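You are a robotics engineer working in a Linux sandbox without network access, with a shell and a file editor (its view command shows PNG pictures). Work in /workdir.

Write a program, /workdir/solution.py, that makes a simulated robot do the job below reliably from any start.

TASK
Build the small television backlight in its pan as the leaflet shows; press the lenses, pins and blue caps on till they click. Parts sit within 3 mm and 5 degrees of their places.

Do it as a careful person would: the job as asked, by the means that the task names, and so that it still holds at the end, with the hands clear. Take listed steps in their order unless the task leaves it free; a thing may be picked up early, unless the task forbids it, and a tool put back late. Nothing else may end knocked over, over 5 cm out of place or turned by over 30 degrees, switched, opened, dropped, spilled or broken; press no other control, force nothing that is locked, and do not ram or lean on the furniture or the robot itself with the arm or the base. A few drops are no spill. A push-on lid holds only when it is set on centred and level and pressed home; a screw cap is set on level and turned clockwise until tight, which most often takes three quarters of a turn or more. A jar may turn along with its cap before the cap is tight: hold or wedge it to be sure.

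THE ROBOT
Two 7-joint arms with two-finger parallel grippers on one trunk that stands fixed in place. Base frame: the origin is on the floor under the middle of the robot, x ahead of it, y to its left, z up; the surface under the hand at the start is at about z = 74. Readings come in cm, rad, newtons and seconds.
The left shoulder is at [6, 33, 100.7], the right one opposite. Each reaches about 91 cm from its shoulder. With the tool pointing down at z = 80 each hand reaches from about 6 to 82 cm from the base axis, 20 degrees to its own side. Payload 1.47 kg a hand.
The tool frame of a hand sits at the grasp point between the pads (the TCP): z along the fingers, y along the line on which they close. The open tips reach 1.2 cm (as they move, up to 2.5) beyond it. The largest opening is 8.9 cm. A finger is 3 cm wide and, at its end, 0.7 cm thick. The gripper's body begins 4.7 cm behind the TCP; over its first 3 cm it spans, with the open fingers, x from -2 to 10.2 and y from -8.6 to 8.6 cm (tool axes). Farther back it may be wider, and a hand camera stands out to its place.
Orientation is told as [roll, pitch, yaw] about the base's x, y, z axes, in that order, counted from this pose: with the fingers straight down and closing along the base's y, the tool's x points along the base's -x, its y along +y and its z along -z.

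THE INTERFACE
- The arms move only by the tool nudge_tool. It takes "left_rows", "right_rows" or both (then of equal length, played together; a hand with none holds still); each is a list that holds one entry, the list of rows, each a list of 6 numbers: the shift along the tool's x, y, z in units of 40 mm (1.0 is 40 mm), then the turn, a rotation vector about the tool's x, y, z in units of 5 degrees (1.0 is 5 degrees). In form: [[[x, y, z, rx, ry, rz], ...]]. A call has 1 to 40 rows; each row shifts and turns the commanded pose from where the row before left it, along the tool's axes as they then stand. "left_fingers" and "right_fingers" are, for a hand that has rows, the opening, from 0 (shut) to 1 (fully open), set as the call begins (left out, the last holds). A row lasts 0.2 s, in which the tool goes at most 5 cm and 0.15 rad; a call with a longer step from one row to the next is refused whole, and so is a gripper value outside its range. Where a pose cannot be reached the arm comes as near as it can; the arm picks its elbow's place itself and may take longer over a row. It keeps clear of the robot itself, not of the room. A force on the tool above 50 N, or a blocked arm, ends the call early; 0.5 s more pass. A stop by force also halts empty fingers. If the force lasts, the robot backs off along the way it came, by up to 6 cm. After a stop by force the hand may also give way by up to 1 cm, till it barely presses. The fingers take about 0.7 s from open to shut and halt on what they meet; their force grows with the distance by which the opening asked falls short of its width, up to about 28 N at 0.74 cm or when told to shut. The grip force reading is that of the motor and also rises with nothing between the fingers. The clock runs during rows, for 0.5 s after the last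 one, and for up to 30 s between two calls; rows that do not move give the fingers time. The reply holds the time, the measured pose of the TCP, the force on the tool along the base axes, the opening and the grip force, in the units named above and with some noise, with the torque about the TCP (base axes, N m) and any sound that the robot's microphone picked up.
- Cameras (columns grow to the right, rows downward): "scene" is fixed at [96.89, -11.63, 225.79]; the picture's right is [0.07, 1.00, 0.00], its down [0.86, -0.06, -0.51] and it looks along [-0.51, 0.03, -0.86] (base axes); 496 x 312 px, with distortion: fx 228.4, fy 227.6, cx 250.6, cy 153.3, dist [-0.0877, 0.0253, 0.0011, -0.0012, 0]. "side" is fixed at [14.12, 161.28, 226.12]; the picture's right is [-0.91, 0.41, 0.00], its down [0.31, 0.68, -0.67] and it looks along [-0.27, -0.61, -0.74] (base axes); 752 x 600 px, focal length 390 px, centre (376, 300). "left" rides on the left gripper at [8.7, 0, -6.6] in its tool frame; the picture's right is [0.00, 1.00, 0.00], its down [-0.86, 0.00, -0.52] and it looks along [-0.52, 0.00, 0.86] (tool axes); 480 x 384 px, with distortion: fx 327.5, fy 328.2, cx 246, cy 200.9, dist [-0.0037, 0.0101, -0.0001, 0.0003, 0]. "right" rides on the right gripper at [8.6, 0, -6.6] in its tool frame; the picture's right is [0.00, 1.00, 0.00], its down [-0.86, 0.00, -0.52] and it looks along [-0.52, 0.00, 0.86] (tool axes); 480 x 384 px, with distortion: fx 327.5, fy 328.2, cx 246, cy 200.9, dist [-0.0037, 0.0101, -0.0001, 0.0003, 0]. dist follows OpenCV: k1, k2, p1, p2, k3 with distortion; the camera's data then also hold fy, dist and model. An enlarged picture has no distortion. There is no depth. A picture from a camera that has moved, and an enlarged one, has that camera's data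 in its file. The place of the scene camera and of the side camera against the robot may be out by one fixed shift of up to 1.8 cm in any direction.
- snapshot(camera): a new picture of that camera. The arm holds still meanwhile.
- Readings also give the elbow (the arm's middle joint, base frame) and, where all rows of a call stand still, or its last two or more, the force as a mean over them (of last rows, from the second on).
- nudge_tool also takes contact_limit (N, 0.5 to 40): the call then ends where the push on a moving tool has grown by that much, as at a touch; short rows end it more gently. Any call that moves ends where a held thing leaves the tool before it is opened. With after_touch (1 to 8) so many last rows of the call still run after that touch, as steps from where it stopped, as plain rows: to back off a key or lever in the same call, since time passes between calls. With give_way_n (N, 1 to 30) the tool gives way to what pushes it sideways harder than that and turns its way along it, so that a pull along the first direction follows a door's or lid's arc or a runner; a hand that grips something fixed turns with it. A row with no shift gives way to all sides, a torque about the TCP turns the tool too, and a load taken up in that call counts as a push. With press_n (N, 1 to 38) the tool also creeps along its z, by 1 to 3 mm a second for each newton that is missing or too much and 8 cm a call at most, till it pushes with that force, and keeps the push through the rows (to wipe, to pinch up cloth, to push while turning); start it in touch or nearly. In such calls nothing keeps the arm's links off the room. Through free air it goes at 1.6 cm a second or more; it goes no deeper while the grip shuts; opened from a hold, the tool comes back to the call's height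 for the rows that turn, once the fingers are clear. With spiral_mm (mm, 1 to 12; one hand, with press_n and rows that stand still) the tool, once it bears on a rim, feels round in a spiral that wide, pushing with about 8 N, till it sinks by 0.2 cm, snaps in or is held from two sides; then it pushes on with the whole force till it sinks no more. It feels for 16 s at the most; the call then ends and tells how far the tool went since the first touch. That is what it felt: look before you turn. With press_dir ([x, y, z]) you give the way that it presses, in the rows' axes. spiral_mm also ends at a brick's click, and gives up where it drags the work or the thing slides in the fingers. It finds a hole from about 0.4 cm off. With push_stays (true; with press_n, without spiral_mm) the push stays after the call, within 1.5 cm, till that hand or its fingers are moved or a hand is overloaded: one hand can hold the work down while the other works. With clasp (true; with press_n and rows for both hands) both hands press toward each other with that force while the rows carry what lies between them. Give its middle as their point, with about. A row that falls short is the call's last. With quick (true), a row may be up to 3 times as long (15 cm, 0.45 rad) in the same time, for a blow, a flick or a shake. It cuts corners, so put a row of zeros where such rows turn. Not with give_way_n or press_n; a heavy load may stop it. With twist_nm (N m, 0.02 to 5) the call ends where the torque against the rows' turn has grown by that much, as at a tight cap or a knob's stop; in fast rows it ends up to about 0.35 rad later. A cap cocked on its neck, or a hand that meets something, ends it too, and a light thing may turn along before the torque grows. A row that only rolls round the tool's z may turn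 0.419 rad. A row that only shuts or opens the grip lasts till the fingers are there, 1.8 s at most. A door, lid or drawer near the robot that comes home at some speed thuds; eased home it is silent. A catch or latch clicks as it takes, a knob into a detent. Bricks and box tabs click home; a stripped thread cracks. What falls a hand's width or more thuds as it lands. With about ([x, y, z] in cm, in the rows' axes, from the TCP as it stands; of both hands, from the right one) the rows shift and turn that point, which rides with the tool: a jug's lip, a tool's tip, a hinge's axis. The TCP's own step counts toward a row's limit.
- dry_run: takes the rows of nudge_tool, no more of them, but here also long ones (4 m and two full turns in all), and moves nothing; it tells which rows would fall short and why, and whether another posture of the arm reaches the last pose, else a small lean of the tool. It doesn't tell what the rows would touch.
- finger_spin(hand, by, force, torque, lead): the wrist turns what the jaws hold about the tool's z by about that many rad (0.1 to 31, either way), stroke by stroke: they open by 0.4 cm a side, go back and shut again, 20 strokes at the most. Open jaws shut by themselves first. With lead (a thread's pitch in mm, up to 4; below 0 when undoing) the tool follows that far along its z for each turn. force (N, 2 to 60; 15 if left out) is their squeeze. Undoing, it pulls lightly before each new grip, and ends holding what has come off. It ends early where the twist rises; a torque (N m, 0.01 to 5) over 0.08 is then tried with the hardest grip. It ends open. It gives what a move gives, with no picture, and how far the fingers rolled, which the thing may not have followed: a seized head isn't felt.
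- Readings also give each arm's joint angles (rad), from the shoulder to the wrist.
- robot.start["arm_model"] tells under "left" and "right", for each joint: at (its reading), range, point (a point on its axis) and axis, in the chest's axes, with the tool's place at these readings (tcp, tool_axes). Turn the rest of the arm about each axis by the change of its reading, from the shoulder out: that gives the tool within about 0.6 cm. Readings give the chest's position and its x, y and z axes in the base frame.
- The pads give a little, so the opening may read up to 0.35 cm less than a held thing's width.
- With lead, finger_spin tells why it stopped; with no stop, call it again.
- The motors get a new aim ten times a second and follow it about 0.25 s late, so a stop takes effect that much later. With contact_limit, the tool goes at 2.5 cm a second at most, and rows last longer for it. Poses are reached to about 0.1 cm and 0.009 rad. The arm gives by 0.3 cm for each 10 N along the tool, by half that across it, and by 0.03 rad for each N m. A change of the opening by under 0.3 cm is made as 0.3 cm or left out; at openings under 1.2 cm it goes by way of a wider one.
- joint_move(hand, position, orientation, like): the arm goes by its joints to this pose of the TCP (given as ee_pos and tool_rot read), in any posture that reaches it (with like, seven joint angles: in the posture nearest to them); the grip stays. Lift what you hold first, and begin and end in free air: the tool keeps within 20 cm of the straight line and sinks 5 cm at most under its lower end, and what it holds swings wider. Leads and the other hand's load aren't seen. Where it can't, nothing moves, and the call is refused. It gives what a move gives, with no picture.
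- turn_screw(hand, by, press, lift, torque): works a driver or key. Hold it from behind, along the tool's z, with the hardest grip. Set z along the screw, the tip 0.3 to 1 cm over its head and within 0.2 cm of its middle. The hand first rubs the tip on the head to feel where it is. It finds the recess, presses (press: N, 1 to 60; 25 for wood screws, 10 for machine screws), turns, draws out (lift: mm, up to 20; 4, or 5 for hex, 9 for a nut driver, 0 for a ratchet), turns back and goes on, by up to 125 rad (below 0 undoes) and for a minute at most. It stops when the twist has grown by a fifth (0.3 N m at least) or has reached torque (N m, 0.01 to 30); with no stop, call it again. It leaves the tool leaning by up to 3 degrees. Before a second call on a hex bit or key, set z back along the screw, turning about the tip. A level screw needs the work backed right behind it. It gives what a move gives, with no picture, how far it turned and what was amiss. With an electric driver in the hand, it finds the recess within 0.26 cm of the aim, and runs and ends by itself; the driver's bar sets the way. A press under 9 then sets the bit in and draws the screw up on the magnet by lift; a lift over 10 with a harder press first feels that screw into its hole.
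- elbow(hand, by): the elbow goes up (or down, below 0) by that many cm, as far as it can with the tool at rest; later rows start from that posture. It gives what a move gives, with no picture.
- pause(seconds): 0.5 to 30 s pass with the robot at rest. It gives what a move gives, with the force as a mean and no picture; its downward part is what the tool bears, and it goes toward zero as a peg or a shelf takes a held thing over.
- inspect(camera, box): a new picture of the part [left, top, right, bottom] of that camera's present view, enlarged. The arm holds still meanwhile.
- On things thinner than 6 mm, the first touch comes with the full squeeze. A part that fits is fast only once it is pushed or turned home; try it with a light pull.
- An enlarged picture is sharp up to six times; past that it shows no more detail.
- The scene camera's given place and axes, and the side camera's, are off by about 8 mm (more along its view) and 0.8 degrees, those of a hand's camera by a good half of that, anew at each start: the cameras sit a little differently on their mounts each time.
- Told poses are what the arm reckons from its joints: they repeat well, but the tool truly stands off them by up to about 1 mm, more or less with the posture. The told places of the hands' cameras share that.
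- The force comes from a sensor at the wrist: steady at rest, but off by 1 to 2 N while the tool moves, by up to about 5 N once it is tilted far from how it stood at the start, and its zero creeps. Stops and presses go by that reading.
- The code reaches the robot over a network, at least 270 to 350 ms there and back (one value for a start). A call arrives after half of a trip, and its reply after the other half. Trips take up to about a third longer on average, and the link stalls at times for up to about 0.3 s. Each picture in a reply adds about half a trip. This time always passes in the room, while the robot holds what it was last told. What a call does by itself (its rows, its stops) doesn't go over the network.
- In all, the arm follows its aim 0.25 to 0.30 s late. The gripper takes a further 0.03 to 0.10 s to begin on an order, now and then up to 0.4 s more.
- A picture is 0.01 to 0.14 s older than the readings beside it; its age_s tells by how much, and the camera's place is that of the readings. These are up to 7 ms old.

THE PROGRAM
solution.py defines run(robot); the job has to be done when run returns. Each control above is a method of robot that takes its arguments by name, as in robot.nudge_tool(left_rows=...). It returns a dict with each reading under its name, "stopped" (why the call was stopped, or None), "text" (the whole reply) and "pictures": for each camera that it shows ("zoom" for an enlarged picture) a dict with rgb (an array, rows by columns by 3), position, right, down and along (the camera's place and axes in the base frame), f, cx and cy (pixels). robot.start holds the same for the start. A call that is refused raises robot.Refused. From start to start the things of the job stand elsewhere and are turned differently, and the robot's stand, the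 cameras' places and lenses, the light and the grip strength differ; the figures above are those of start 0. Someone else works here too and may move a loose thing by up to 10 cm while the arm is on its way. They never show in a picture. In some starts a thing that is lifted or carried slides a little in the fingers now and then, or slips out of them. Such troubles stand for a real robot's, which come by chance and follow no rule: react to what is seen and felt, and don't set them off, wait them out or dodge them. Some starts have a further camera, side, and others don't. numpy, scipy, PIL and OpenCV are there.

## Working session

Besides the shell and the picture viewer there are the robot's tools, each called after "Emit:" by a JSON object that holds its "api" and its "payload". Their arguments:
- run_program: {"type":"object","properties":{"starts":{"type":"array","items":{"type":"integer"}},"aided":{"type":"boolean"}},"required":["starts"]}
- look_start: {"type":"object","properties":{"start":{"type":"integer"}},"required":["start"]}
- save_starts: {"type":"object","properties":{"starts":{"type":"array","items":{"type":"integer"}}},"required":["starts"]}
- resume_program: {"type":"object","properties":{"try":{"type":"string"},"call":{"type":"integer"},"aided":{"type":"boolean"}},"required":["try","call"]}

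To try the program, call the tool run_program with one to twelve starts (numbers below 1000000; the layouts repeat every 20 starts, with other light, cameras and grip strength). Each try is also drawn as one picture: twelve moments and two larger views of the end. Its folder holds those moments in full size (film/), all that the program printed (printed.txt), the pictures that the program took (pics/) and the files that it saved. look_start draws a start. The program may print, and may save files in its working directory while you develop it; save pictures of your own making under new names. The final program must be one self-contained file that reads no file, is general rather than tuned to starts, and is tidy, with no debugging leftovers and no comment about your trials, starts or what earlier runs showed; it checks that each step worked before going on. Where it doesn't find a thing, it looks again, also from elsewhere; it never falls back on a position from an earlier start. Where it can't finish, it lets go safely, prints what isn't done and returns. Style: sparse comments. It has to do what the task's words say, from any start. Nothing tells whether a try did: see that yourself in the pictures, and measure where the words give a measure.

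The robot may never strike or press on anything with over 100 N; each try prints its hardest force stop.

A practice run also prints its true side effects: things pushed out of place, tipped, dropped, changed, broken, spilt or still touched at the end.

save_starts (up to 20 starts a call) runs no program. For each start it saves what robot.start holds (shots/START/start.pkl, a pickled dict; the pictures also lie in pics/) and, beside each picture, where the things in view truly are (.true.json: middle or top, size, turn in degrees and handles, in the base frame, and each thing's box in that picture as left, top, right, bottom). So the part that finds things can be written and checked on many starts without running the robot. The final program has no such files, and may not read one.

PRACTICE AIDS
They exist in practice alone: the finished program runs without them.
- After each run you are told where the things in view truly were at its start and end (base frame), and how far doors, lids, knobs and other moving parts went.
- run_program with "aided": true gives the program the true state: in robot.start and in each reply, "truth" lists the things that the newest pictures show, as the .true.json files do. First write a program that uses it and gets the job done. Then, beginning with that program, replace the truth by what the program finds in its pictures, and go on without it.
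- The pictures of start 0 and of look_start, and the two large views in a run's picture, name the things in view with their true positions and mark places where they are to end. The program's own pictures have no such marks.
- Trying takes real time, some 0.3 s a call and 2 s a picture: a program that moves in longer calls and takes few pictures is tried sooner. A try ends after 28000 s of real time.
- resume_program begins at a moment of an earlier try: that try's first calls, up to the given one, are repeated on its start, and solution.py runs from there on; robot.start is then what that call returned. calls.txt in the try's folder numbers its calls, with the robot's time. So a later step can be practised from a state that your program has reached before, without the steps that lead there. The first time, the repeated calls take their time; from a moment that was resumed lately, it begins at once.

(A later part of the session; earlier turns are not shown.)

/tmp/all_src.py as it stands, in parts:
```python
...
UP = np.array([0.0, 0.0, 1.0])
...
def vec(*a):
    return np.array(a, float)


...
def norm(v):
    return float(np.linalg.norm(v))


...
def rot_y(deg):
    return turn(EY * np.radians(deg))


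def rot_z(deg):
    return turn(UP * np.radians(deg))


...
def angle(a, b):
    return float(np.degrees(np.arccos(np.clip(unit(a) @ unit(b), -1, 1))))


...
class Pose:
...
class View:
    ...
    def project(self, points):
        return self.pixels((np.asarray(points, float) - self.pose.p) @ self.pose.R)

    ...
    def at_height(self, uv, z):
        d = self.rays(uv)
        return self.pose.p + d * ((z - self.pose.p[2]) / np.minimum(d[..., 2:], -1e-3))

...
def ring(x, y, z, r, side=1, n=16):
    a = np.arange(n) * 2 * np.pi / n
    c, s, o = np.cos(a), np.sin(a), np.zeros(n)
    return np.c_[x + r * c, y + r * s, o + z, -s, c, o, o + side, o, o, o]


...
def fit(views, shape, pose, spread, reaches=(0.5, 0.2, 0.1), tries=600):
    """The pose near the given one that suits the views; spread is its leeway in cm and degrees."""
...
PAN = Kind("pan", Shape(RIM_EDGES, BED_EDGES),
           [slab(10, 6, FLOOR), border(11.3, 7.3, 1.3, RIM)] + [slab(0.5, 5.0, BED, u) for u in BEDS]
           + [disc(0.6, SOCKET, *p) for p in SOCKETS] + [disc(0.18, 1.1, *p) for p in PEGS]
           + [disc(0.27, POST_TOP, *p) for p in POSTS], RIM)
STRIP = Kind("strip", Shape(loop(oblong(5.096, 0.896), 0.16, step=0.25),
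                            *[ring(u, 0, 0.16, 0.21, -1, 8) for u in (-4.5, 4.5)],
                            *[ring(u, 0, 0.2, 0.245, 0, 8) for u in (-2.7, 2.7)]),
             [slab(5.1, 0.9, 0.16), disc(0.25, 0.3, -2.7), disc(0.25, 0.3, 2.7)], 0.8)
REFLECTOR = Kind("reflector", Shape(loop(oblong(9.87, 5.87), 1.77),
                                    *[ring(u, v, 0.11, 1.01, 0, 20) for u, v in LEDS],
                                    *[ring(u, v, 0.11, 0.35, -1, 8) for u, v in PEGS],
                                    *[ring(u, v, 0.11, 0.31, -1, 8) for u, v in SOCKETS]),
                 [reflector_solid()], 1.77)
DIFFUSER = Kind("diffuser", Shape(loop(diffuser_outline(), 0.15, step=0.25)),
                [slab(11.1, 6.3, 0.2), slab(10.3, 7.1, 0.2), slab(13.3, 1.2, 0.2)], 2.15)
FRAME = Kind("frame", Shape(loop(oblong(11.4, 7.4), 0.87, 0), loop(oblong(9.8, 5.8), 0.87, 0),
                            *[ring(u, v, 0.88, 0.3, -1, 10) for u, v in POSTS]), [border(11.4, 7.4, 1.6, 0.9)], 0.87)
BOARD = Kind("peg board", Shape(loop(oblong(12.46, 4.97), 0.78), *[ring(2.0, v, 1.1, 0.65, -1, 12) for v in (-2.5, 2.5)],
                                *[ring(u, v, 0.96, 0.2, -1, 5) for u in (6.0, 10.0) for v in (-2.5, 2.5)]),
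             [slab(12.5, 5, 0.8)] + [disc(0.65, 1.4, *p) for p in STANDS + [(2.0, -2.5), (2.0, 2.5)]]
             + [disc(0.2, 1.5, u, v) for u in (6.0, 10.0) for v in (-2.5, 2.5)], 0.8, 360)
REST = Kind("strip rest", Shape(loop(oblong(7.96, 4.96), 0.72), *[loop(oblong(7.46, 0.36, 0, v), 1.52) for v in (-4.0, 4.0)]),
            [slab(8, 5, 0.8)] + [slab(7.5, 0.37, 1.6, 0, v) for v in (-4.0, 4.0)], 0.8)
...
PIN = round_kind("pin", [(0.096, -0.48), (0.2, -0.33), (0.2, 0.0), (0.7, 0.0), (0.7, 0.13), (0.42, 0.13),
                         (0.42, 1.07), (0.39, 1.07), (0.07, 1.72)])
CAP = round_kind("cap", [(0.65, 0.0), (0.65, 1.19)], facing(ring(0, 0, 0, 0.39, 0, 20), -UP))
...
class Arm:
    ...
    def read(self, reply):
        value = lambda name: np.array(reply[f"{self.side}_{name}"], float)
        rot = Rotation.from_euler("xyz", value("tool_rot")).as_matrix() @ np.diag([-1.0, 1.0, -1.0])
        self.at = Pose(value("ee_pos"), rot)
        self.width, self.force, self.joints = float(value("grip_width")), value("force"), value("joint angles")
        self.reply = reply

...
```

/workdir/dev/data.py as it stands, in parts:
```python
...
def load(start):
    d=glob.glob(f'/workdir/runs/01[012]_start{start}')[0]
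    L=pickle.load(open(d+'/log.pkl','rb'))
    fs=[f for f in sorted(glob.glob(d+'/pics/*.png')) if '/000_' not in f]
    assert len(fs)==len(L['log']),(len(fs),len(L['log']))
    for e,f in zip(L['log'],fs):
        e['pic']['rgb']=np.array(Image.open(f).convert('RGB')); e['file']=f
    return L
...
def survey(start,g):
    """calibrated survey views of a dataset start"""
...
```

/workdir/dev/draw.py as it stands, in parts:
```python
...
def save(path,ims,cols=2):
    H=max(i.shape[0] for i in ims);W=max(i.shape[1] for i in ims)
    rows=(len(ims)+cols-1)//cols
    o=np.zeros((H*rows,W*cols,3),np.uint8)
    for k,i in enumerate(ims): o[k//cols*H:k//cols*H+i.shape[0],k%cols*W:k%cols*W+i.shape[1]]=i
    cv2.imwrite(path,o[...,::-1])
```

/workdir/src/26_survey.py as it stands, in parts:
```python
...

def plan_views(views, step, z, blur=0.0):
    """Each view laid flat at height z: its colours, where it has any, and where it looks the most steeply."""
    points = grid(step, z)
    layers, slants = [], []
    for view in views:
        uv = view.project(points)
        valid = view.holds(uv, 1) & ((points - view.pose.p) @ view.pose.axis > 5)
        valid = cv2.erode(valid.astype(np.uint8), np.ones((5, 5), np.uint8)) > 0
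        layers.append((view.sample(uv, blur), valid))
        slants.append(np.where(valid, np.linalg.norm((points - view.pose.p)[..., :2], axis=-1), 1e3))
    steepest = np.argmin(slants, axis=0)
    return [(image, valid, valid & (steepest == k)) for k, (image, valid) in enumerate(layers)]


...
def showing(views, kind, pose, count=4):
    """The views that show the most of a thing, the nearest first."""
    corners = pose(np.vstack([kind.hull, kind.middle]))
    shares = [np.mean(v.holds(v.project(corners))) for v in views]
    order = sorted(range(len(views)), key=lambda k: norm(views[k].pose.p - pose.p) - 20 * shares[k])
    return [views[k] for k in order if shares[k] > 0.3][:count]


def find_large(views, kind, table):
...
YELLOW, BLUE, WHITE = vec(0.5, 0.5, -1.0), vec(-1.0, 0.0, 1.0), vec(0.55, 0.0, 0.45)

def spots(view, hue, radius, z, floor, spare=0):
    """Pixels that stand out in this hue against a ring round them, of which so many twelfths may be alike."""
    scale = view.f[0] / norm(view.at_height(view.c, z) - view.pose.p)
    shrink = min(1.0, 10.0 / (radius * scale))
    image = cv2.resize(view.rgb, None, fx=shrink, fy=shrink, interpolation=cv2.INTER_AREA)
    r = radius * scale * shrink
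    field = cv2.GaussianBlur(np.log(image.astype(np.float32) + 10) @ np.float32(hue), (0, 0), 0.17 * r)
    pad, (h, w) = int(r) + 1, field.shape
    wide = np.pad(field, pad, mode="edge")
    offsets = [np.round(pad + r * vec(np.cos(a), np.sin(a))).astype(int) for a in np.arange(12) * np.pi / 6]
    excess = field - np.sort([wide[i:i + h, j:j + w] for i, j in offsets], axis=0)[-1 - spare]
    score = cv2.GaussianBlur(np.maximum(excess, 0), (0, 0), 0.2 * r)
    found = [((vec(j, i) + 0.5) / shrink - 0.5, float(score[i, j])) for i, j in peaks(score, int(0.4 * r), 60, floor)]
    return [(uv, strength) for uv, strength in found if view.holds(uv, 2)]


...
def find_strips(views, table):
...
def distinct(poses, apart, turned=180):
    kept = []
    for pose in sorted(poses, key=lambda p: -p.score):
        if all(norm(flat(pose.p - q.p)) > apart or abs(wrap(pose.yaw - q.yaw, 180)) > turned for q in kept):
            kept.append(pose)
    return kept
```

```bash
cd /workdir; cat > src/25_heights.py <<'E'
AREA = (vec(30.0, -82.0), vec(100.0, 56.0))
CELL = 0.1


def grid(step, z):
    x, y = np.meshgrid(*[a + step * np.arange(round((b - a) / step)) for a, b in zip(*AREA)], indexing="ij")
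    return np.stack([x, y, np.full_like(x, z)], -1)


def cells(points):
    last = np.round((AREA[1] - AREA[0]) / CELL) - 1
    k = np.clip(np.round((np.asarray(points)[..., :2] - AREA[0]) / CELL), 0, last).astype(int)
    return k[..., 0], k[..., 1]


def swell(field, radius):
    return cv2.dilate(field, cv2.getStructuringElement(cv2.MORPH_ELLIPSE, (2 * int(round(radius / CELL)) + 1,) * 2))


class Thing:
    def __init__(self, kind, pose):
        self.kind, self.pose = kind, pose
        self.seat = None
        self.views, self.missed, self.tries = [], [], 0

    @property
    def middle(self):
        return self.pose(self.kind.middle)


class Heights:
    """How high things stand over each spot of the bench."""

    def __init__(self, ground, things):
        self.z = ground.copy()
        for thing in things:
            points = thing.pose(thing.kind.solid)
            np.maximum.at(self.z, cells(points), points[:, 2].astype(np.float32))
        self.close, self.wide = swell(self.z, 0.1), swell(self.z, 0.7)

    def at(self, points):
        return self.z[cells(points)]

    def gap(self, points, wide=False):
        return float(np.min(points[:, 2] - (self.wide if wide else self.close)[cells(points)]))

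    def shade(self, view, table):
        """The pixels of a view that show something standing on the bench."""
        h, w = view.rgb.shape[:2]
        rays = view.rays(np.stack(np.meshgrid(np.arange(0.5, w, 2), np.arange(0.5, h, 2)), -1))
        mask = np.zeros(rays.shape[:2], bool)
        for z in table + vec(0.07, 0.7, 1.2, 1.7, 2.15, 2.65, 3.7, 4.6):
            mask |= self.close[cells(view.pose.p + rays * (z - view.pose.p[2]) / np.minimum(rays[..., 2:], -1e-3))] >= z
        return cv2.resize(cv2.dilate(mask.astype(np.uint8), np.ones((2, 2), np.uint8)), (w, h)) > 0
E
python3 - <<'E'
s=open('/workdir/src/26_survey.py').read()
s=s[s.index('def plan_views'):]
s=s.replace("def spots(view, hue, radius, z, floor, spare=0):","def spots(view, hue, radius, z, floor, spare=0, skip=None):")
s=s.replace("""    field = cv2.GaussianBlur(np.log(image.astype(np.float32) + 10) @ np.float32(hue), (0, 0), 0.17 * r)
    pad, (h, w) = int(r) + 1, field.shape
""","""    field = cv2.GaussianBlur(np.log(image.astype(np.float32) + 10) @ np.float32(hue), (0, 0), 0.12 * r)
    pad, (h, w) = int(r) + 1, field.shape
    if skip is not None and not skip.all():
        skip = cv2.resize(skip.astype(np.uint8), (w, h)) > 0
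        field[skip] = np.median(field[~skip])
""").replace("(0, 0), 0.2 * r)\n    found","(0, 0), 0.15 * r)\n    found")
s+='''

def bare_bench(views, table):
    """Where some view shows the bench's own colour, which has less red than anything that stands on it."""
    bare = np.zeros(grid(2 * CELL, table).shape[:2], bool)
    for image, valid, _ in plan_views(views, 2 * CELL, table, 1.0):
        red = np.log((image[..., 0] + 10) / (image[..., 1] + 10))
        if valid.any():
            bare |= valid & (red < np.percentile(red[valid], 15) + 0.11) & (image[..., 1] > 35)
    return cv2.resize(bare.astype(np.uint8), None, fx=2, fy=2, interpolation=cv2.INTER_NEAREST)


def stances(kind, upright_only=False):
    """Turns from which to start the fit of a round part."""
    leans = (0,) if upright_only else (0, 40, 75, 106, 180) if kind is PIN else (0, 90, 180)
    return [rot_z(az) @ rot_y(lean) for lean in leans for az in (range(0, 360, 30) if lean % 180 else (0,))]


def resting(kind, rot, point, z):
    """The pose with the part's middle over the point and its lowest spot at height z."""
    r, h = kind.shape.r, kind.shape.z
    low = np.min(h * rot[2, 2] - r * np.sqrt(max(0.0, 1 - rot[2, 2] ** 2)))
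    return Pose(vec(*(point - rot @ kind.middle)[:2], z - low), rot)


def silhouette(view, kind, pose):
    mask = np.zeros(view.rgb.shape[:2], np.uint8)
    rings = [view.project(pose(ring(0, 0, z, r)[:, :3])) for r, z in zip(kind.shape.r, kind.shape.z)]
    for a, b in zip(rings, rings[1:]):
        cv2.fillConvexPoly(mask, cv2.convexHull(np.round(np.clip(8 * np.vstack([a, b]), -3e4, 3e4)).astype(np.int32)), 1, shift=3)
    return mask


def overlap(views, kind, pose):
    """How well the part's silhouette matches a patch of its own colour."""
    shares = []
    for view in views:
        inside = silhouette(view, kind, pose)
        reach = int(0.4 * view.f[0] / norm(pose.p - view.pose.p)) + 1
        about = cv2.dilate(inside, np.ones((2 * reach + 1,) * 2, np.uint8)) > view.hidden
        inside, values = inside[about] > 0, np.log(view.rgb[about] + 10.0) @ (BLUE if kind is CAP else WHITE)
        if inside.sum() > 20 and (~inside).sum() > 20:
            own, other = np.percentile(values[inside], 60), np.median(values[~inside])
            patch = values > other + max(0.4 * (own - other), 0.08)
            shares.append(np.sum(patch & inside) / np.sum(patch | inside))
    return float(np.mean(shares)) if shares else 0.0


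def fit_round(views, kind, point, base, known=None):
    """The best pose of a round part that the first view shows at this point, resting at about this height."""
    uv, fits = views[0].project(point), []
    for rot in stances(kind):
        pose = resting(kind, rot, point, base)
        pose = resting(kind, rot, views[0].at_height(uv, pose(kind.middle)[2]), base)
        lean = 0.5 if kind is not PIN and abs(rot[2, 2]) > 0.9 else 8.0
        fits.append(fit(views[:2], kind.shape, pose, (0.2, 0.2, 0.1, lean, lean, 10), (0.45, 0.2), 120))
    fits = sorted(fits, key=lambda f: -f.score)[:5] + ([] if known is None else [known])
    fits = [fit(views, kind.shape, f, (0.1, 0.1, 0.1, 3, 3, 5), (0.2, 0.1), 120) for f in fits]
    for pose in fits:
        pose.score = np.sqrt(pose.score * overlap(views, kind, pose))
    return max(fits, key=lambda f: f.score)


def find_round(views, kind, heights, table, shades=None):
    """Parts of a round kind, leaving out the shaded pixels of each view."""
    guesses = []
    for k, view in enumerate(views):
        hue, radius = (BLUE, 1.15) if kind is CAP else (WHITE, 1.5)
        for uv, strength in spots(view, hue, radius, table + 0.6, 0.14, 3, shades and shades[k] | (view.hidden > 0)):
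            levels = view.at_height(np.tile(uv, (40, 1)), table + 0.6 + np.linspace(3.9, 0, 40)[:, None])
            guess = Pose(levels[np.argmax(np.r_[levels[:-1, 2] - 0.6 <= heights.at(levels[:-1]) - 0.05, True])])
            guess.score, guess.view = strength, view
            guesses.append(guess)
    return guesses
'''
open('/workdir/src/26_survey.py','w').write(s)
E
cat > dev/t_small.py <<'E'
from shapefit import *
import time,sys
g=globals(); ims=[]
for s in map(int,sys.argv[1:]):
    V,T=survey(s,g); V=[v for v in V if v.tag=='survey']; t0=time.time()
    try: th=pickle.load(open(f'/tmp/th{s}.pkl','rb'))
    except Exception:
        th=[(k.name,find_large(V,k,74.04)) for k in (PAN,FRAME,DIFFUSER,REFLECTOR,BOARD,REST)]+[(STRIP.name,p) for p in find_strips(V,74.04)]
        th=[(n,p.p,p.R,p.score) for n,p in th]; pickle.dump(th,open(f'/tmp/th{s}.pkl','wb'))
    K={k.name:k for k in (PAN,FRAME,DIFFUSER,REFLECTOR,BOARD,REST,STRIP)}
    things=[Thing(K[n],Pose(p,R)) for n,p,R,sc in th]
    t1=time.time(); bare=bare_bench(V,74.04); t2=time.time()
    H=Heights(np.full(bare.shape,74.04,np.float32),things); t3=time.time()
    shades=[H.shade(v,74.04) for v in V]; t4=time.time()
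    im=np.dstack([np.clip((H.z-74)*90,0,255),bare*120,bare*120]).astype(np.uint8)
    print(s,np.round([t2-t1,t3-t2,t4-t3],2),[round(t[3],2) for t in th])
    for kind,name in((PIN,'pin'),(CAP,'cap')):
        D=distinct(find_round(V,kind,H,74.04,shades),.8)
        for k,P in enumerate(D): cv2.circle(im,tuple(int(c) for c in cells(P.p)[::-1]),int(P.score*25),(255,255,0) if kind is PIN else (80,80,255),2)
        tt=[t for t in T if name in t['name'] and 'box' not in t['name']]
        print('   ',name,len(D),[ (lambda k:(k,round(D[k].score,2),round(norm(D[k].p[:2]-t['centre'][:2]),1)))(int(np.argmin([norm(P.p[:2]-t['centre'][:2]) for P in D]))) for t in tt], [round(P.score,2) for P in D[:7]])
    ims.append(cv2.resize(im[::-1,::-1],None,fx=.5,fy=.5,interpolation=cv2.INTER_AREA))
save(f'out/m{int(sys.argv[1])//30+1}.png',ims,2)
E
(python3 dev/t_small.py $(seq 20 29) > /tmp/a.txt 2>&1 &  python3 dev/t_small.py $(seq 30 39) > /tmp/b.txt 2>&1; wait); cat /tmp/a.txt /tmp/b.txt
```

```text
20 [0.28 0.02 0.21] [np.float64(0.75), np.float64(0.62), np.float64(0.88), np.float64(0.8), np.float64(0.81), np.float64(0.83), np.float64(0.98), np.float64(0.83), np.float64(0.33)]
    pin 30 [(6, 0.34, 0.2), (4, 0.35, 0.3)] [0.64, 0.41, 0.4, 0.39, 0.35, 0.34, 0.34]
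    cap 10 [(2, 0.44, 0.1), (4, 0.4, 0.4), (3, 0.44, 0.3), (0, 0.58, 0.4)] [0.58, 0.57, 0.44, 0.44, 0.4, 0.31, 0.3]
21 [0.28 0.05 0.27] [np.float64(0.85), np.float64(0.78), np.float64(0.98), np.float64(0.86), np.float64(0.91), np.float64(0.88), np.float64(0.98), np.float64(0.79), np.float64(0.77)]
    pin 36 [(6, 0.42, 0.3), (5, 0.43, 0.1)] [0.73, 0.71, 0.58, 0.54, 0.47, 0.43, 0.42]
    cap 26 [(6, 0.39, 0.3), (7, 0.33, 0.4), (0, 0.6, 0.5)] [0.6, 0.52, 0.46, 0.42, 0.4, 0.4, 0.39]
22 [0.29 0.05 0.19] [np.float64(0.74), np.float64(0.46), np.float64(0.94), np.float64(0.36), np.float64(0.93), np.float64(0.81), np.float64(0.94), np.float64(0.93), np.float64(0.92)]
    pin 21 [(3, 0.4, 0.1), (0, 0.44, 19.4)] [0.44, 0.43, 0.43, 0.4, 0.29, 0.27, 0.22]
    cap 13 [(2, 0.54, 0.2), (1, 0.55, 23.6), (1, 0.55, 0.4), (0, 0.62, 0.1)] [0.62, 0.55, 0.54, 0.33, 0.33, 0.32, 0.32]
23 [0.27 0.02 0.18] [np.float64(0.8), np.float64(0.8), np.float64(0.98), np.float64(0.95), np.float64(0.92), np.float64(0.81), np.float64(0.96), np.float64(0.95)]
    pin 43 [(5, 0.43, 0.3), (4, 0.48, 0.3)] [0.68, 0.58, 0.51, 0.48, 0.48, 0.43, 0.42]
    cap 15 [(2, 0.48, 0.4), (0, 0.58, 0.4), (1, 0.57, 0.6), (4, 0.36, 0.4)] [0.58, 0.57, 0.48, 0.45, 0.36, 0.31, 0.31]
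24 [0.27 0.02 0.18] [np.float64(0.78), np.float64(0.62), np.float64(0.97), np.float64(0.88), np.float64(0.92), np.float64(0.84), np.float64(0.96), np.float64(0.8), np.float64(0.67)]
    pin 25 [(10, 0.3, 0.1), (5, 0.4, 0.1)] [0.53, 0.48, 0.45, 0.44, 0.41, 0.4, 0.38]
    cap 12 [(0, 0.6, 0.4), (2, 0.5, 0.4), (1, 0.59, 0.4), (4, 0.36, 0.3)] [0.6, 0.59, 0.5, 0.44, 0.36, 0.29, 0.27]
25 [0.31 0.03 0.25] [np.float64(0.83), np.float64(0.77), np.float64(0.96), np.float64(0.93), np.float64(0.94), np.float64(0.91), np.float64(0.96), np.float64(0.95), np.float64(0.69)]
    pin 39 [(8, 0.37, 0.2), (9, 0.35, 0.2)] [0.53, 0.48, 0.48, 0.42, 0.39, 0.38, 0.37]
    cap 19 [(5, 0.35, 0.5), (2, 0.5, 0.4), (1, 0.52, 0.6)] [0.52, 0.52, 0.5, 0.41, 0.36, 0.35, 0.33]
26 [0.41 0.16 0.19] [np.float64(0.87), np.float64(0.8), np.float64(0.96), np.float64(0.94), np.float64(0.93), np.float64(0.87), np.float64(0.98), np.float64(0.97), np.float64(0.95)]
    pin 27 [(4, 0.37, 0.3), (3, 0.47, 0.1)] [0.56, 0.53, 0.49, 0.47, 0.37, 0.35, 0.35]
    cap 23 [(4, 0.5, 0.4)] [0.62, 0.62, 0.55, 0.55, 0.5, 0.49, 0.44]
27 [0.35 0.11 0.18] [np.float64(0.83), np.float64(0.72), np.float64(0.98), np.float64(0.36), np.float64(0.85), np.float64(0.9), np.float64(0.96), np.float64(0.95), np.float64(0.85)]
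    pin 22 [(4, 0.4, 0.2), (3, 0.43, 0.1)] [0.56, 0.54, 0.48, 0.43, 0.4, 0.38, 0.38]
    cap 22 [(0, 0.6, 0.5), (2, 0.55, 0.2), (0, 0.6, 5.8)] [0.6, 0.59, 0.55, 0.37, 0.36, 0.33, 0.33]
28 [0.29 0.1  0.25] [np.float64(0.77), np.float64(0.74), np.float64(0.98), np.float64(0.89), np.float64(0.86), np.float64(0.74), np.float64(0.92), np.float64(0.87), np.float64(0.79)]
    pin 8 [(1, 0.37, 0.1), (0, 0.45, 0.2)] [0.45, 0.37, 0.2, 0.2, 0.16, 0.15, 0.15]
    cap 7 [(0, 0.59, 0.5), (1, 0.59, 0.5), (3, 0.51, 0.3)] [0.59, 0.59, 0.56, 0.51, 0.29, 0.17, 0.14]
29 [0.27 0.04 0.21] [np.float64(0.85), np.float64(0.75), np.float64(0.93), np.float64(0.97), np.float64(0.87), np.float64(0.89), np.float64(0.97), np.float64(0.97), np.float64(0.9)]
    pin 39 [(10, 0.31, 0.1), (16, 0.24, 12.7)] [0.54, 0.51, 0.51, 0.51, 0.48, 0.46, 0.4]
    cap 15 [(2, 0.51, 0.5), (0, 0.63, 0.5), (3, 0.41, 0.5)] [0.63, 0.58, 0.51, 0.41, 0.39, 0.33, 0.31]
30 [0.28 0.12 0.21] [np.float64(0.77), np.float64(0.64), np.float64(0.93), np.float64(0.92), np.float64(0.87), np.float64(0.84), np.float64(0.97), np.float64(0.97), np.float64(0.92)]
    pin 29 [(10, 0.31, 0.2), (3, 0.47, 0.1)] [0.61, 0.49, 0.48, 0.47, 0.46, 0.46, 0.45]
    cap 12 [(1, 0.52, 0.4), (3, 0.42, 0.4)] [0.57, 0.52, 0.48, 0.42, 0.33, 0.31, 0.3]
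31 [0.33 0.03 0.18] [np.float64(0.8), np.float64(0.69), np.float64(0.93), np.float64(0.93), np.float64(0.86), np.float64(0.8), np.float64(0.91), np.float64(0.8), np.float64(0.65)]
    pin 28 [(3, 0.41, 0.3), (9, 0.32, 0.1)] [0.51, 0.49, 0.48, 0.41, 0.4, 0.39, 0.39]
    cap 22 [(3, 0.43, 0.6), (0, 0.67, 0.3), (19, 0.21, 0.4), (1, 0.53, 0.5)] [0.67, 0.53, 0.5, 0.43, 0.33, 0.3, 0.3]
32 [0.49 0.07 0.34] [np.float64(0.82), np.float64(0.71), np.float64(0.96), np.float64(0.96), np.float64(0.88), np.float64(0.76), np.float64(0.96), np.float64(0.95), np.float64(0.94)]
    pin 37 [(9, 0.37, 0.2), (5, 0.4, 0.1)] [0.6, 0.56, 0.47, 0.46, 0.41, 0.4, 0.38]
    cap 13 [(0, 0.6, 0.4), (12, 0.22, 0.4), (2, 0.56, 0.5), (4, 0.41, 0.2)] [0.6, 0.58, 0.56, 0.48, 0.41, 0.34, 0.33]
33 [0.28 0.12 0.2 ] [np.float64(0.71), np.float64(0.73), np.float64(0.97), np.float64(0.82), np.float64(0.63), np.float64(0.87), np.float64(0.97), np.float64(0.94), np.float64(0.93)]
    pin 29 [(8, 0.26, 0.3), (3, 0.39, 0.3)] [0.48, 0.45, 0.42, 0.39, 0.3, 0.28, 0.27]
    cap 7 [(2, 0.55, 0.7), (6, 0.14, 0.6)] [0.66, 0.58, 0.55, 0.42, 0.32, 0.17, 0.14]
34 [0.26 0.13 0.22] [np.float64(0.87), np.float64(0.71), np.float64(0.96), np.float64(0.95), np.float64(0.9), np.float64(0.9), np.float64(0.95), np.float64(0.95), np.float64(0.94)]
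    pin 24 [(1, 0.34, 0.1), (0, 0.46, 0.1)] [0.46, 0.34, 0.32, 0.31, 0.28, 0.27, 0.27]
    cap 15 [(0, 0.67, 0.2), (2, 0.59, 0.5), (4, 0.39, 0.3)] [0.67, 0.61, 0.59, 0.43, 0.39, 0.32, 0.3]
35 [0.38 0.15 0.2 ] [np.float64(0.74), np.float64(0.79), np.float64(0.97), np.float64(0.94), np.float64(0.85), np.float64(0.68), np.float64(0.96), np.float64(0.95), np.float64(0.95)]
    pin 28 [(8, 0.29, 0.3), (2, 0.36, 0.1)] [0.42, 0.39, 0.36, 0.35, 0.35, 0.34, 0.34]
    cap 18 [(1, 0.52, 0.4), (0, 0.59, 0.4), (4, 0.39, 0.4), (2, 0.44, 0.4)] [0.59, 0.52, 0.44, 0.4, 0.39, 0.29, 0.29]
36 [0.29 0.02 0.18] [np.float64(0.81), np.float64(0.7), np.float64(0.97), np.float64(0.81), np.float64(0.85), np.float64(0.88), np.float64(0.97), np.float64(0.86), np.float64(0.54)]
    pin 28 [(6, 0.41, 0.1), (9, 0.39, 0.2)] [0.65, 0.56, 0.55, 0.52, 0.5, 0.48, 0.41]
    cap 20 [(2, 0.54, 0.2), (1, 0.58, 0.4), (0, 0.61, 0.4)] [0.61, 0.58, 0.54, 0.52, 0.32, 0.28, 0.28]
37 [0.35 0.02 0.21] [np.float64(0.52), np.float64(0.64), np.float64(0.74), np.float64(0.96), np.float64(0.89), np.float64(0.63), np.float64(0.92), np.float64(0.89), np.float64(0.5)]
    pin 26 [(9, 0.3, 0.2), (8, 0.33, 0.2)] [0.68, 0.58, 0.57, 0.49, 0.38, 0.38, 0.38]
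    cap 23 [(2, 0.48, 0.5), (3, 0.45, 0.2), (0, 0.56, 0.3), (1, 0.5, 0.4)] [0.56, 0.5, 0.48, 0.45, 0.42, 0.3, 0.3]
38 [0.37 0.07 0.36] [np.float64(0.76), np.float64(0.68), np.float64(0.88), np.float64(0.8), np.float64(0.79), np.float64(0.71), np.float64(0.96), np.float64(0.8), np.float64(0.68)]
    pin 41 [(29, 0.16, 11.9), (5, 0.44, 0.2)] [0.66, 0.65, 0.61, 0.57, 0.57, 0.44, 0.28]
    cap 12 [(4, 0.52, 0.4), (0, 0.63, 0.6), (1, 0.61, 0.7)] [0.63, 0.61, 0.57, 0.53, 0.52, 0.34, 0.3]
39 [0.27 0.02 0.18] [np.float64(0.87), np.float64(0.75), np.float64(0.97), np.float64(0.89), np.float64(0.89), np.float64(0.89), np.float64(0.96), np.float64(0.96), np.float64(0.82)]
    pin 20 [(1, 0.44, 0.1), (0, 0.45, 0.2)] [0.45, 0.44, 0.41, 0.39, 0.35, 0.34, 0.33]
    cap 22 [(19, 0.17, 5.1), (2, 0.47, 0.4), (5, 0.39, 0.2)] [0.59, 0.57, 0.47, 0.43, 0.41, 0.39, 0.31]
```

View /workdir/out/m1.png

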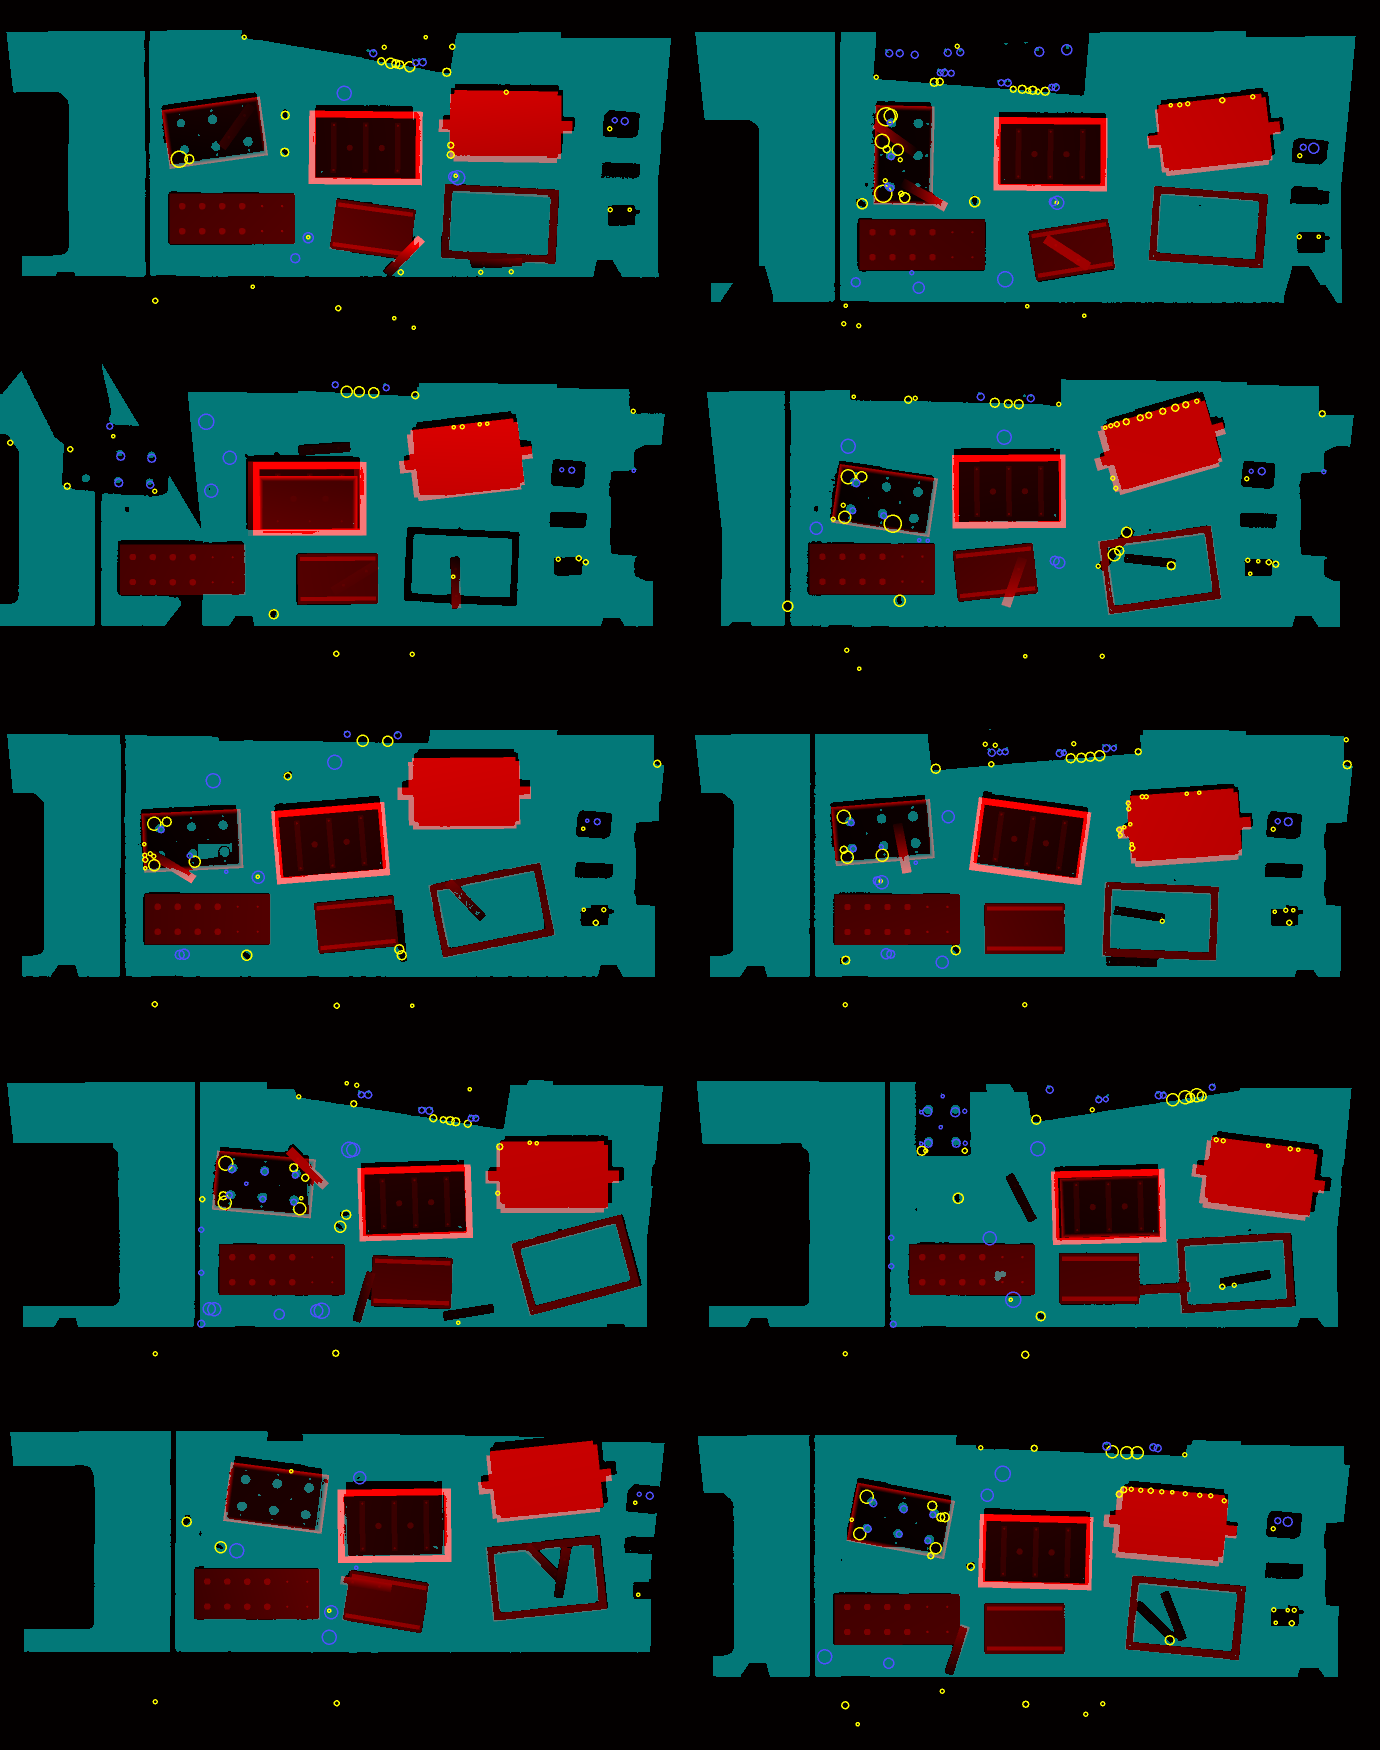

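```bash
cd /workdir; python3 - <<'E'
s=open('/workdir/src/26_survey.py').read()
s=s[:s.index('def find_round')]
s+='''def round_guesses(views, kind, heights, table, shaded):
    """Spots that have a round kind's size and hue, the clearest first; shaded leaves out what is known."""
    guesses = []
    hue, radius = (BLUE, 1.15) if kind is CAP else (WHITE, 1.5)
    for view in views:
        skip = (view.hidden > 0) | (shaded and heights.shade(view, table))
        for uv, strength in spots(view, hue, radius, table + 0.6, 0.14, 3, skip):
            ray = view.at_height(np.tile(uv, (40, 1)), table + 0.6 + np.linspace(3.9, 0, 40)[:, None])
            hit = np.r_[ray[:-1, 2] - 0.6 <= heights.at(ray[:-1]), True]
            guess = Pose(ray[-1 if shaded else np.argmax(hit)])
            guess.score, guess.view = strength, view
            guesses.append(guess)
    return distinct(guesses, 0.8)
'''
open('/workdir/src/26_survey.py','w').write(s)
s=open('/workdir/src/25_heights.py').read()
s=s.replace("vec(0.07, 0.7,","vec(0.04, 0.7,").replace("""            np.maximum.at(self.z, cells(points), points[:, 2].astype(np.float32))""","""            tops = np.maximum(points[:, 2], ground[cells(points)] + 0.08)
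            np.maximum.at(self.z, cells(points), tops.astype(np.float32))""")
open('/workdir/src/25_heights.py','w').write(s)
E
cat > dev/t_small.py <<'E'
from shapefit import *
import time,sys
g=globals(); ims=[]
for s in map(int,sys.argv[1:]):
    V,T=survey(s,g); V=[v for v in V if v.tag=='survey']; t0=time.time()
    th=pickle.load(open(f'/tmp/th{s}.pkl','rb'))
    K={k.name:k for k in (PAN,FRAME,DIFFUSER,REFLECTOR,BOARD,REST,STRIP)}
    things=[Thing(K[n],Pose(p,R)) for n,p,R,sc in th if sc>.5 or n=='strip']
    bare=bare_bench(V,74.04); H=Heights(np.full(bare.shape,74.04,np.float32),things)
    for kind,name in((PIN,'pin'),(CAP,'cap')):
        t0=time.time(); out=''
        D=[P for P in round_guesses(V,kind,H,74.04,True) if bare[cells(P(ring(0,0,0,1.8)[:,:3]))].mean()>.3][:10]
        tt=[t for t in T if name in t['name'] and 'box' not in t['name']]
        for P in D:
            near=[P.view]+[v for v in showing(V,kind,P,3) if v is not P.view][:2]
            F=fit_round(near,kind,P.p,74.04); t=min(tt,key=lambda t:norm(F(kind.middle)[:2]-t['centre'][:2])); e=norm(F(kind.middle)[:2]-t['centre'][:2])
            out+=f' [{F.score:.2f} e{e:.1f} {angle(F.axis,UP):.0f}/{t["tilt"]}]' if e<1 else f' ({F.score:.2f} @{F.p[0]:.0f},{F.p[1]:.0f})'
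        print(s,name,round(time.time()-t0,1),out,flush=True)
E
(python3 dev/t_small.py $(seq 20 29) > /tmp/a.txt 2>&1 &  python3 dev/t_small.py $(seq 30 39) > /tmp/b.txt 2>&1; wait); cat /tmp/a.txt /tmp/b.txt
```

```text
20 pin 4.9  (0.46 @87,-25) (0.43 @87,-22) [0.74 e0.2 109/106] (0.44 @87,-24) [0.69 e0.1 105/106] (0.45 @85,-34) (0.42 @87,-23) (0.43 @87,-20) (0.21 @70,-33) (0.07 @71,-34)
20 cap 1.2  [0.72 e0.2 3/0] [0.62 e0.2 4/0] [0.64 e0.0 2/0] [0.61 e0.2 0/0] [0.68 e0.2 5/0] (0.28 @87,-27)
21 pin 5.3  [0.71 e0.1 107/106] [0.72 e0.1 108/106] (0.44 @82,-10) (0.40 @81,-15) (0.39 @81,-12) (0.45 @84,6) (0.44 @83,6) (0.38 @82,-8) (0.38 @81,-12) (0.37 @81,-14)
21 cap 1.3  [0.73 e0.2 3/0] [0.68 e0.2 173/0] (0.67 @43,10) [0.75 e0.2 2/0] [0.73 e0.1 5/0] (0.16 @84,-6) (0.00 @46,12)
22 pin 3.8  (0.45 @91,-14) (0.42 @91,-19) (0.46 @91,-16) [0.71 e0.1 113/106] (0.52 @90,-27) (0.52 @73,42) (0.53 @81,54) (0.45 @58,-60) (0.37 @57,-60) (0.51 @87,-70)
22 cap 0.6  [0.78 e0.3 3/0] [0.65 e0.1 87/0] [0.77 e0.2 3/0] (0.49 @76,-71)
23 pin 5.1  (0.46 @59,-29) [0.66 e0.1 87/83] [0.81 e0.5 179/180] (0.48 @63,-31) (0.43 @89,-10) (0.46 @60,-30) (0.41 @89,-5) (0.43 @89,-8) (0.42 @90,12) (0.21 @89,-40)
23 cap 1.7  [0.77 e0.1 4/0] [0.79 e0.1 2/0] [0.71 e0.2 3/0] [0.77 e0.1 6/0] [0.76 e0.1 7/0] (0.47 @91,-2) (0.30 @90,-13) (0.45 @75,-71) (0.27 @61,10) (0.27 @61,8)
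24 pin 4.6  (0.46 @92,-16) (0.44 @91,-22) [0.78 e0.1 109/106] (0.57 @87,-75) [0.73 e0.1 106/106] (0.27 @55,-63) (0.27 @69,27) (0.24 @69,27) (0.46 @58,-64) (0.24 @72,27)
24 cap 1.2  [0.75 e0.1 4/0] [0.77 e0.1 4/0] [0.67 e0.0 4/0] [0.63 e0.2 173/0] [0.68 e0.1 2/0] (0.24 @66,11)
25 pin 4.4  (0.46 @88,-26) (0.41 @88,-24) (0.43 @88,-22) (0.47 @86,7) (0.42 @88,-20) [0.79 e0.1 106/106] [0.76 e0.1 108/106] (0.65 @87,-75) (0.44 @89,-34) (0.31 @56,-63)
25 cap 1.2  [0.77 e0.1 5/0] [0.78 e0.3 2/0] [0.73 e0.1 4/0] (0.61 @49,16) (0.76 @49,16) [0.59 e0.2 89/0] (0.26 @67,11)
26 pin 5.0  [0.71 e0.1 105/106] [0.74 e0.1 108/106] (0.40 @85,-34) (0.41 @85,-35) (0.43 @86,-31) (0.39 @85,-38) (0.26 @82,-44) (0.33 @89,-15) (0.41 @86,-33) (0.33 @70,16)
26 cap 1.9  (0.80 @80,-14) [0.68 e0.1 4/0] (0.73 @48,14) (0.80 @80,-14) [0.68 e0.0 173/0] (0.74 @48,14) (0.71 @47,0) (0.40 @46,16) (0.22 @87,-29) (0.43 @55,16)
27 pin 5.0  (0.45 @90,-46) (0.44 @90,-43) (0.44 @89,-41) [0.73 e0.1 107/106] [0.72 e0.1 105/106] (0.45 @90,-46) (0.44 @90,-44) (0.36 @81,9) (0.47 @85,-13) (0.33 @79,1)
27 cap 1.8  [0.65 e0.1 179/0] (0.77 @81,-14) [0.65 e0.1 89/90] (0.42 @45,15) (0.40 @62,16) (0.38 @57,16) (0.27 @88,1) (0.29 @81,1) (0.26 @82,10) (0.30 @88,9)
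28 pin 2.7  [0.72 e0.1 106/106] [0.77 e0.2 107/106] (0.42 @58,-10) (0.16 @86,-3) (0.55 @61,-71)
28 cap 1.1  [0.63 e0.1 177/0] [0.70 e0.1 3/0] (0.68 @58,-10) [0.70 e0.1 1/0] (0.00 @67,-15)
29 pin 5.2  (0.44 @89,-32) (0.42 @89,-29) (0.44 @90,-34) [0.70 e0.1 106/106] (0.40 @90,-13) (0.20 @83,-30) (0.06 @82,-29) (0.42 @55,-65) (0.00 @83,-35) (0.44 @58,-61)
29 cap 0.9  [0.81 e0.1 4/0] (0.69 @49,29) [0.79 e0.0 2/0] [0.70 e0.2 4/0]
30 pin 4.7  (0.48 @91,-25) (0.48 @92,-31) [0.75 e0.1 106/106] (0.45 @91,-28) (0.69 @87,-75) [0.76 e0.1 107/106] (0.17 @86,-44) (0.21 @85,-46) (0.23 @85,-48) (0.41 @55,-65)
30 cap 1.2  [0.65 e0.2 4/0] [0.64 e0.0 3/0] (0.70 @71,4) [0.66 e0.1 2/0] (0.34 @88,30) (0.39 @75,30)
31 pin 4.7  [0.80 e0.1 106/106] (0.39 @85,-28) (0.42 @85,-26) (0.45 @86,-31) (0.41 @86,-29) [0.82 e0.2 108/106] (0.40 @85,-33) (0.40 @84,-9) (0.43 @84,-10) (0.48 @53,-65)
31 cap 1.6  [0.72 e0.1 4/180] [0.73 e0.1 1/0] [0.65 e0.2 174/0] [0.63 e0.0 3/0] (0.30 @86,-24) (0.32 @87,-33) [0.73 e0.1 4/0] (0.33 @74,10) (0.24 @60,7)
32 pin 5.0  (0.44 @89,-31) [0.70 e0.1 103/106] (0.44 @89,-27) (0.44 @88,-31) (0.44 @89,-29) [0.69 e0.0 103/106] (0.44 @88,-33) (0.42 @89,-34) (0.39 @89,-13) (0.57 @87,-75)
32 cap 1.3  [0.72 e0.1 3/0] [0.72 e0.1 3/0] [0.79 e0.0 1/0] [0.72 e0.1 3/0] [0.75 e0.2 4/0] [0.70 e0.1 5/0]
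33 pin 4.8  (0.46 @91,-31) (0.47 @92,-24) (0.52 @62,-69) [0.76 e0.1 107/106] (0.08 @77,-34) (0.21 @78,-34) (0.27 @89,-35) (0.24 @82,-32) [0.62 e0.2 113/106] (0.32 @89,-35)
33 cap 1.1  (0.71 @87,-7) (0.66 @80,3) [0.72 e0.2 1/0] [0.38 e1.0 3/0] [0.49 e0.2 175/0]
34 pin 5.2  [0.76 e0.1 105/106] [0.78 e0.1 109/106] (0.46 @85,-32) (0.42 @84,-36) (0.40 @87,-16) (0.42 @85,-34) (0.42 @85,-33) (0.42 @84,-36) (0.42 @84,-38) (0.41 @89,-5)
34 cap 1.4  [0.77 e0.1 3/180] [0.62 e0.1 83/0] [0.79 e0.0 1/0] (0.73 @73,-3) [0.75 e0.1 4/0] (0.25 @86,-30) (0.41 @55,8)
35 pin 4.6  [0.70 e0.1 104/106] (0.40 @85,-5) (0.38 @84,-11) (0.39 @86,-8) (0.38 @85,-9) (0.38 @85,-10) [0.76 e0.1 107/106] (0.39 @86,12) (0.55 @82,-70) (0.44 @87,10)
35 cap 1.6  [0.77 e0.1 3/0] [0.73 e0.0 4/0] [0.77 e0.1 2/0] [0.73 e0.1 3/0] [0.71 e0.1 6/0] (0.27 @85,-12) (0.36 @86,-2) (0.20 @86,-12) (0.29 @47,14)
36 pin 5.0  [0.76 e0.1 106/106] (0.42 @88,-25) [0.75 e0.1 105/106] (0.43 @88,-22) (0.44 @88,-23) (0.44 @89,-20) (0.44 @88,-25) (0.48 @90,8) (0.47 @88,-33) (0.44 @63,12)
36 cap 1.4  [0.73 e0.2 3/0] [0.75 e0.3 2/0] [0.68 e0.3 5/0] (0.77 @82,1) (0.33 @46,24) (0.29 @63,11) (0.26 @67,14)
37 pin 5.0  (0.42 @83,-36) (0.42 @83,-33) (0.42 @84,-37) (0.43 @84,-39) [0.72 e0.1 109/106] [0.70 e0.0 110/106] (0.43 @81,-18) (0.34 @49,-52) (0.38 @50,-51) (0.44 @80,-6)
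37 cap 1.3  [0.69 e0.2 5/0] [0.68 e0.2 1/0] [0.59 e0.2 5/0] [0.67 e0.2 3/0] (0.23 @70,8) (0.22 @45,13)
38 pin 4.3  (0.43 @92,-26) [0.68 e0.0 107/106] (0.44 @56,-64) (0.00 @83,-44) (0.21 @53,-22) (0.25 @74,-60) (0.46 @58,-61) (0.48 @58,-64) (0.36 @55,-65) (0.15 @70,15)
38 cap 1.2  [0.70 e0.2 3/0] [0.66 e0.2 2/0] [0.67 e0.1 3/0] (0.74 @80,19) [0.57 e0.2 0/0] (0.23 @64,11)
39 pin 5.1  [0.67 e0.1 108/106] [0.73 e0.0 104/106] (0.40 @85,-5) (0.45 @85,5) (0.41 @84,-24) (0.41 @84,-22) (0.42 @83,-28) (0.41 @84,-25) (0.43 @85,-6) (0.49 @83,-35)
39 cap 1.6  (0.68 @44,11) [0.72 e0.0 4/0] [0.68 e0.0 5/0] [0.71 e0.1 2/0] (0.29 @40,-11) (0.00 @62,-13) (0.28 @46,-6) (0.20 @59,-9) (0.36 @40,-13)
```

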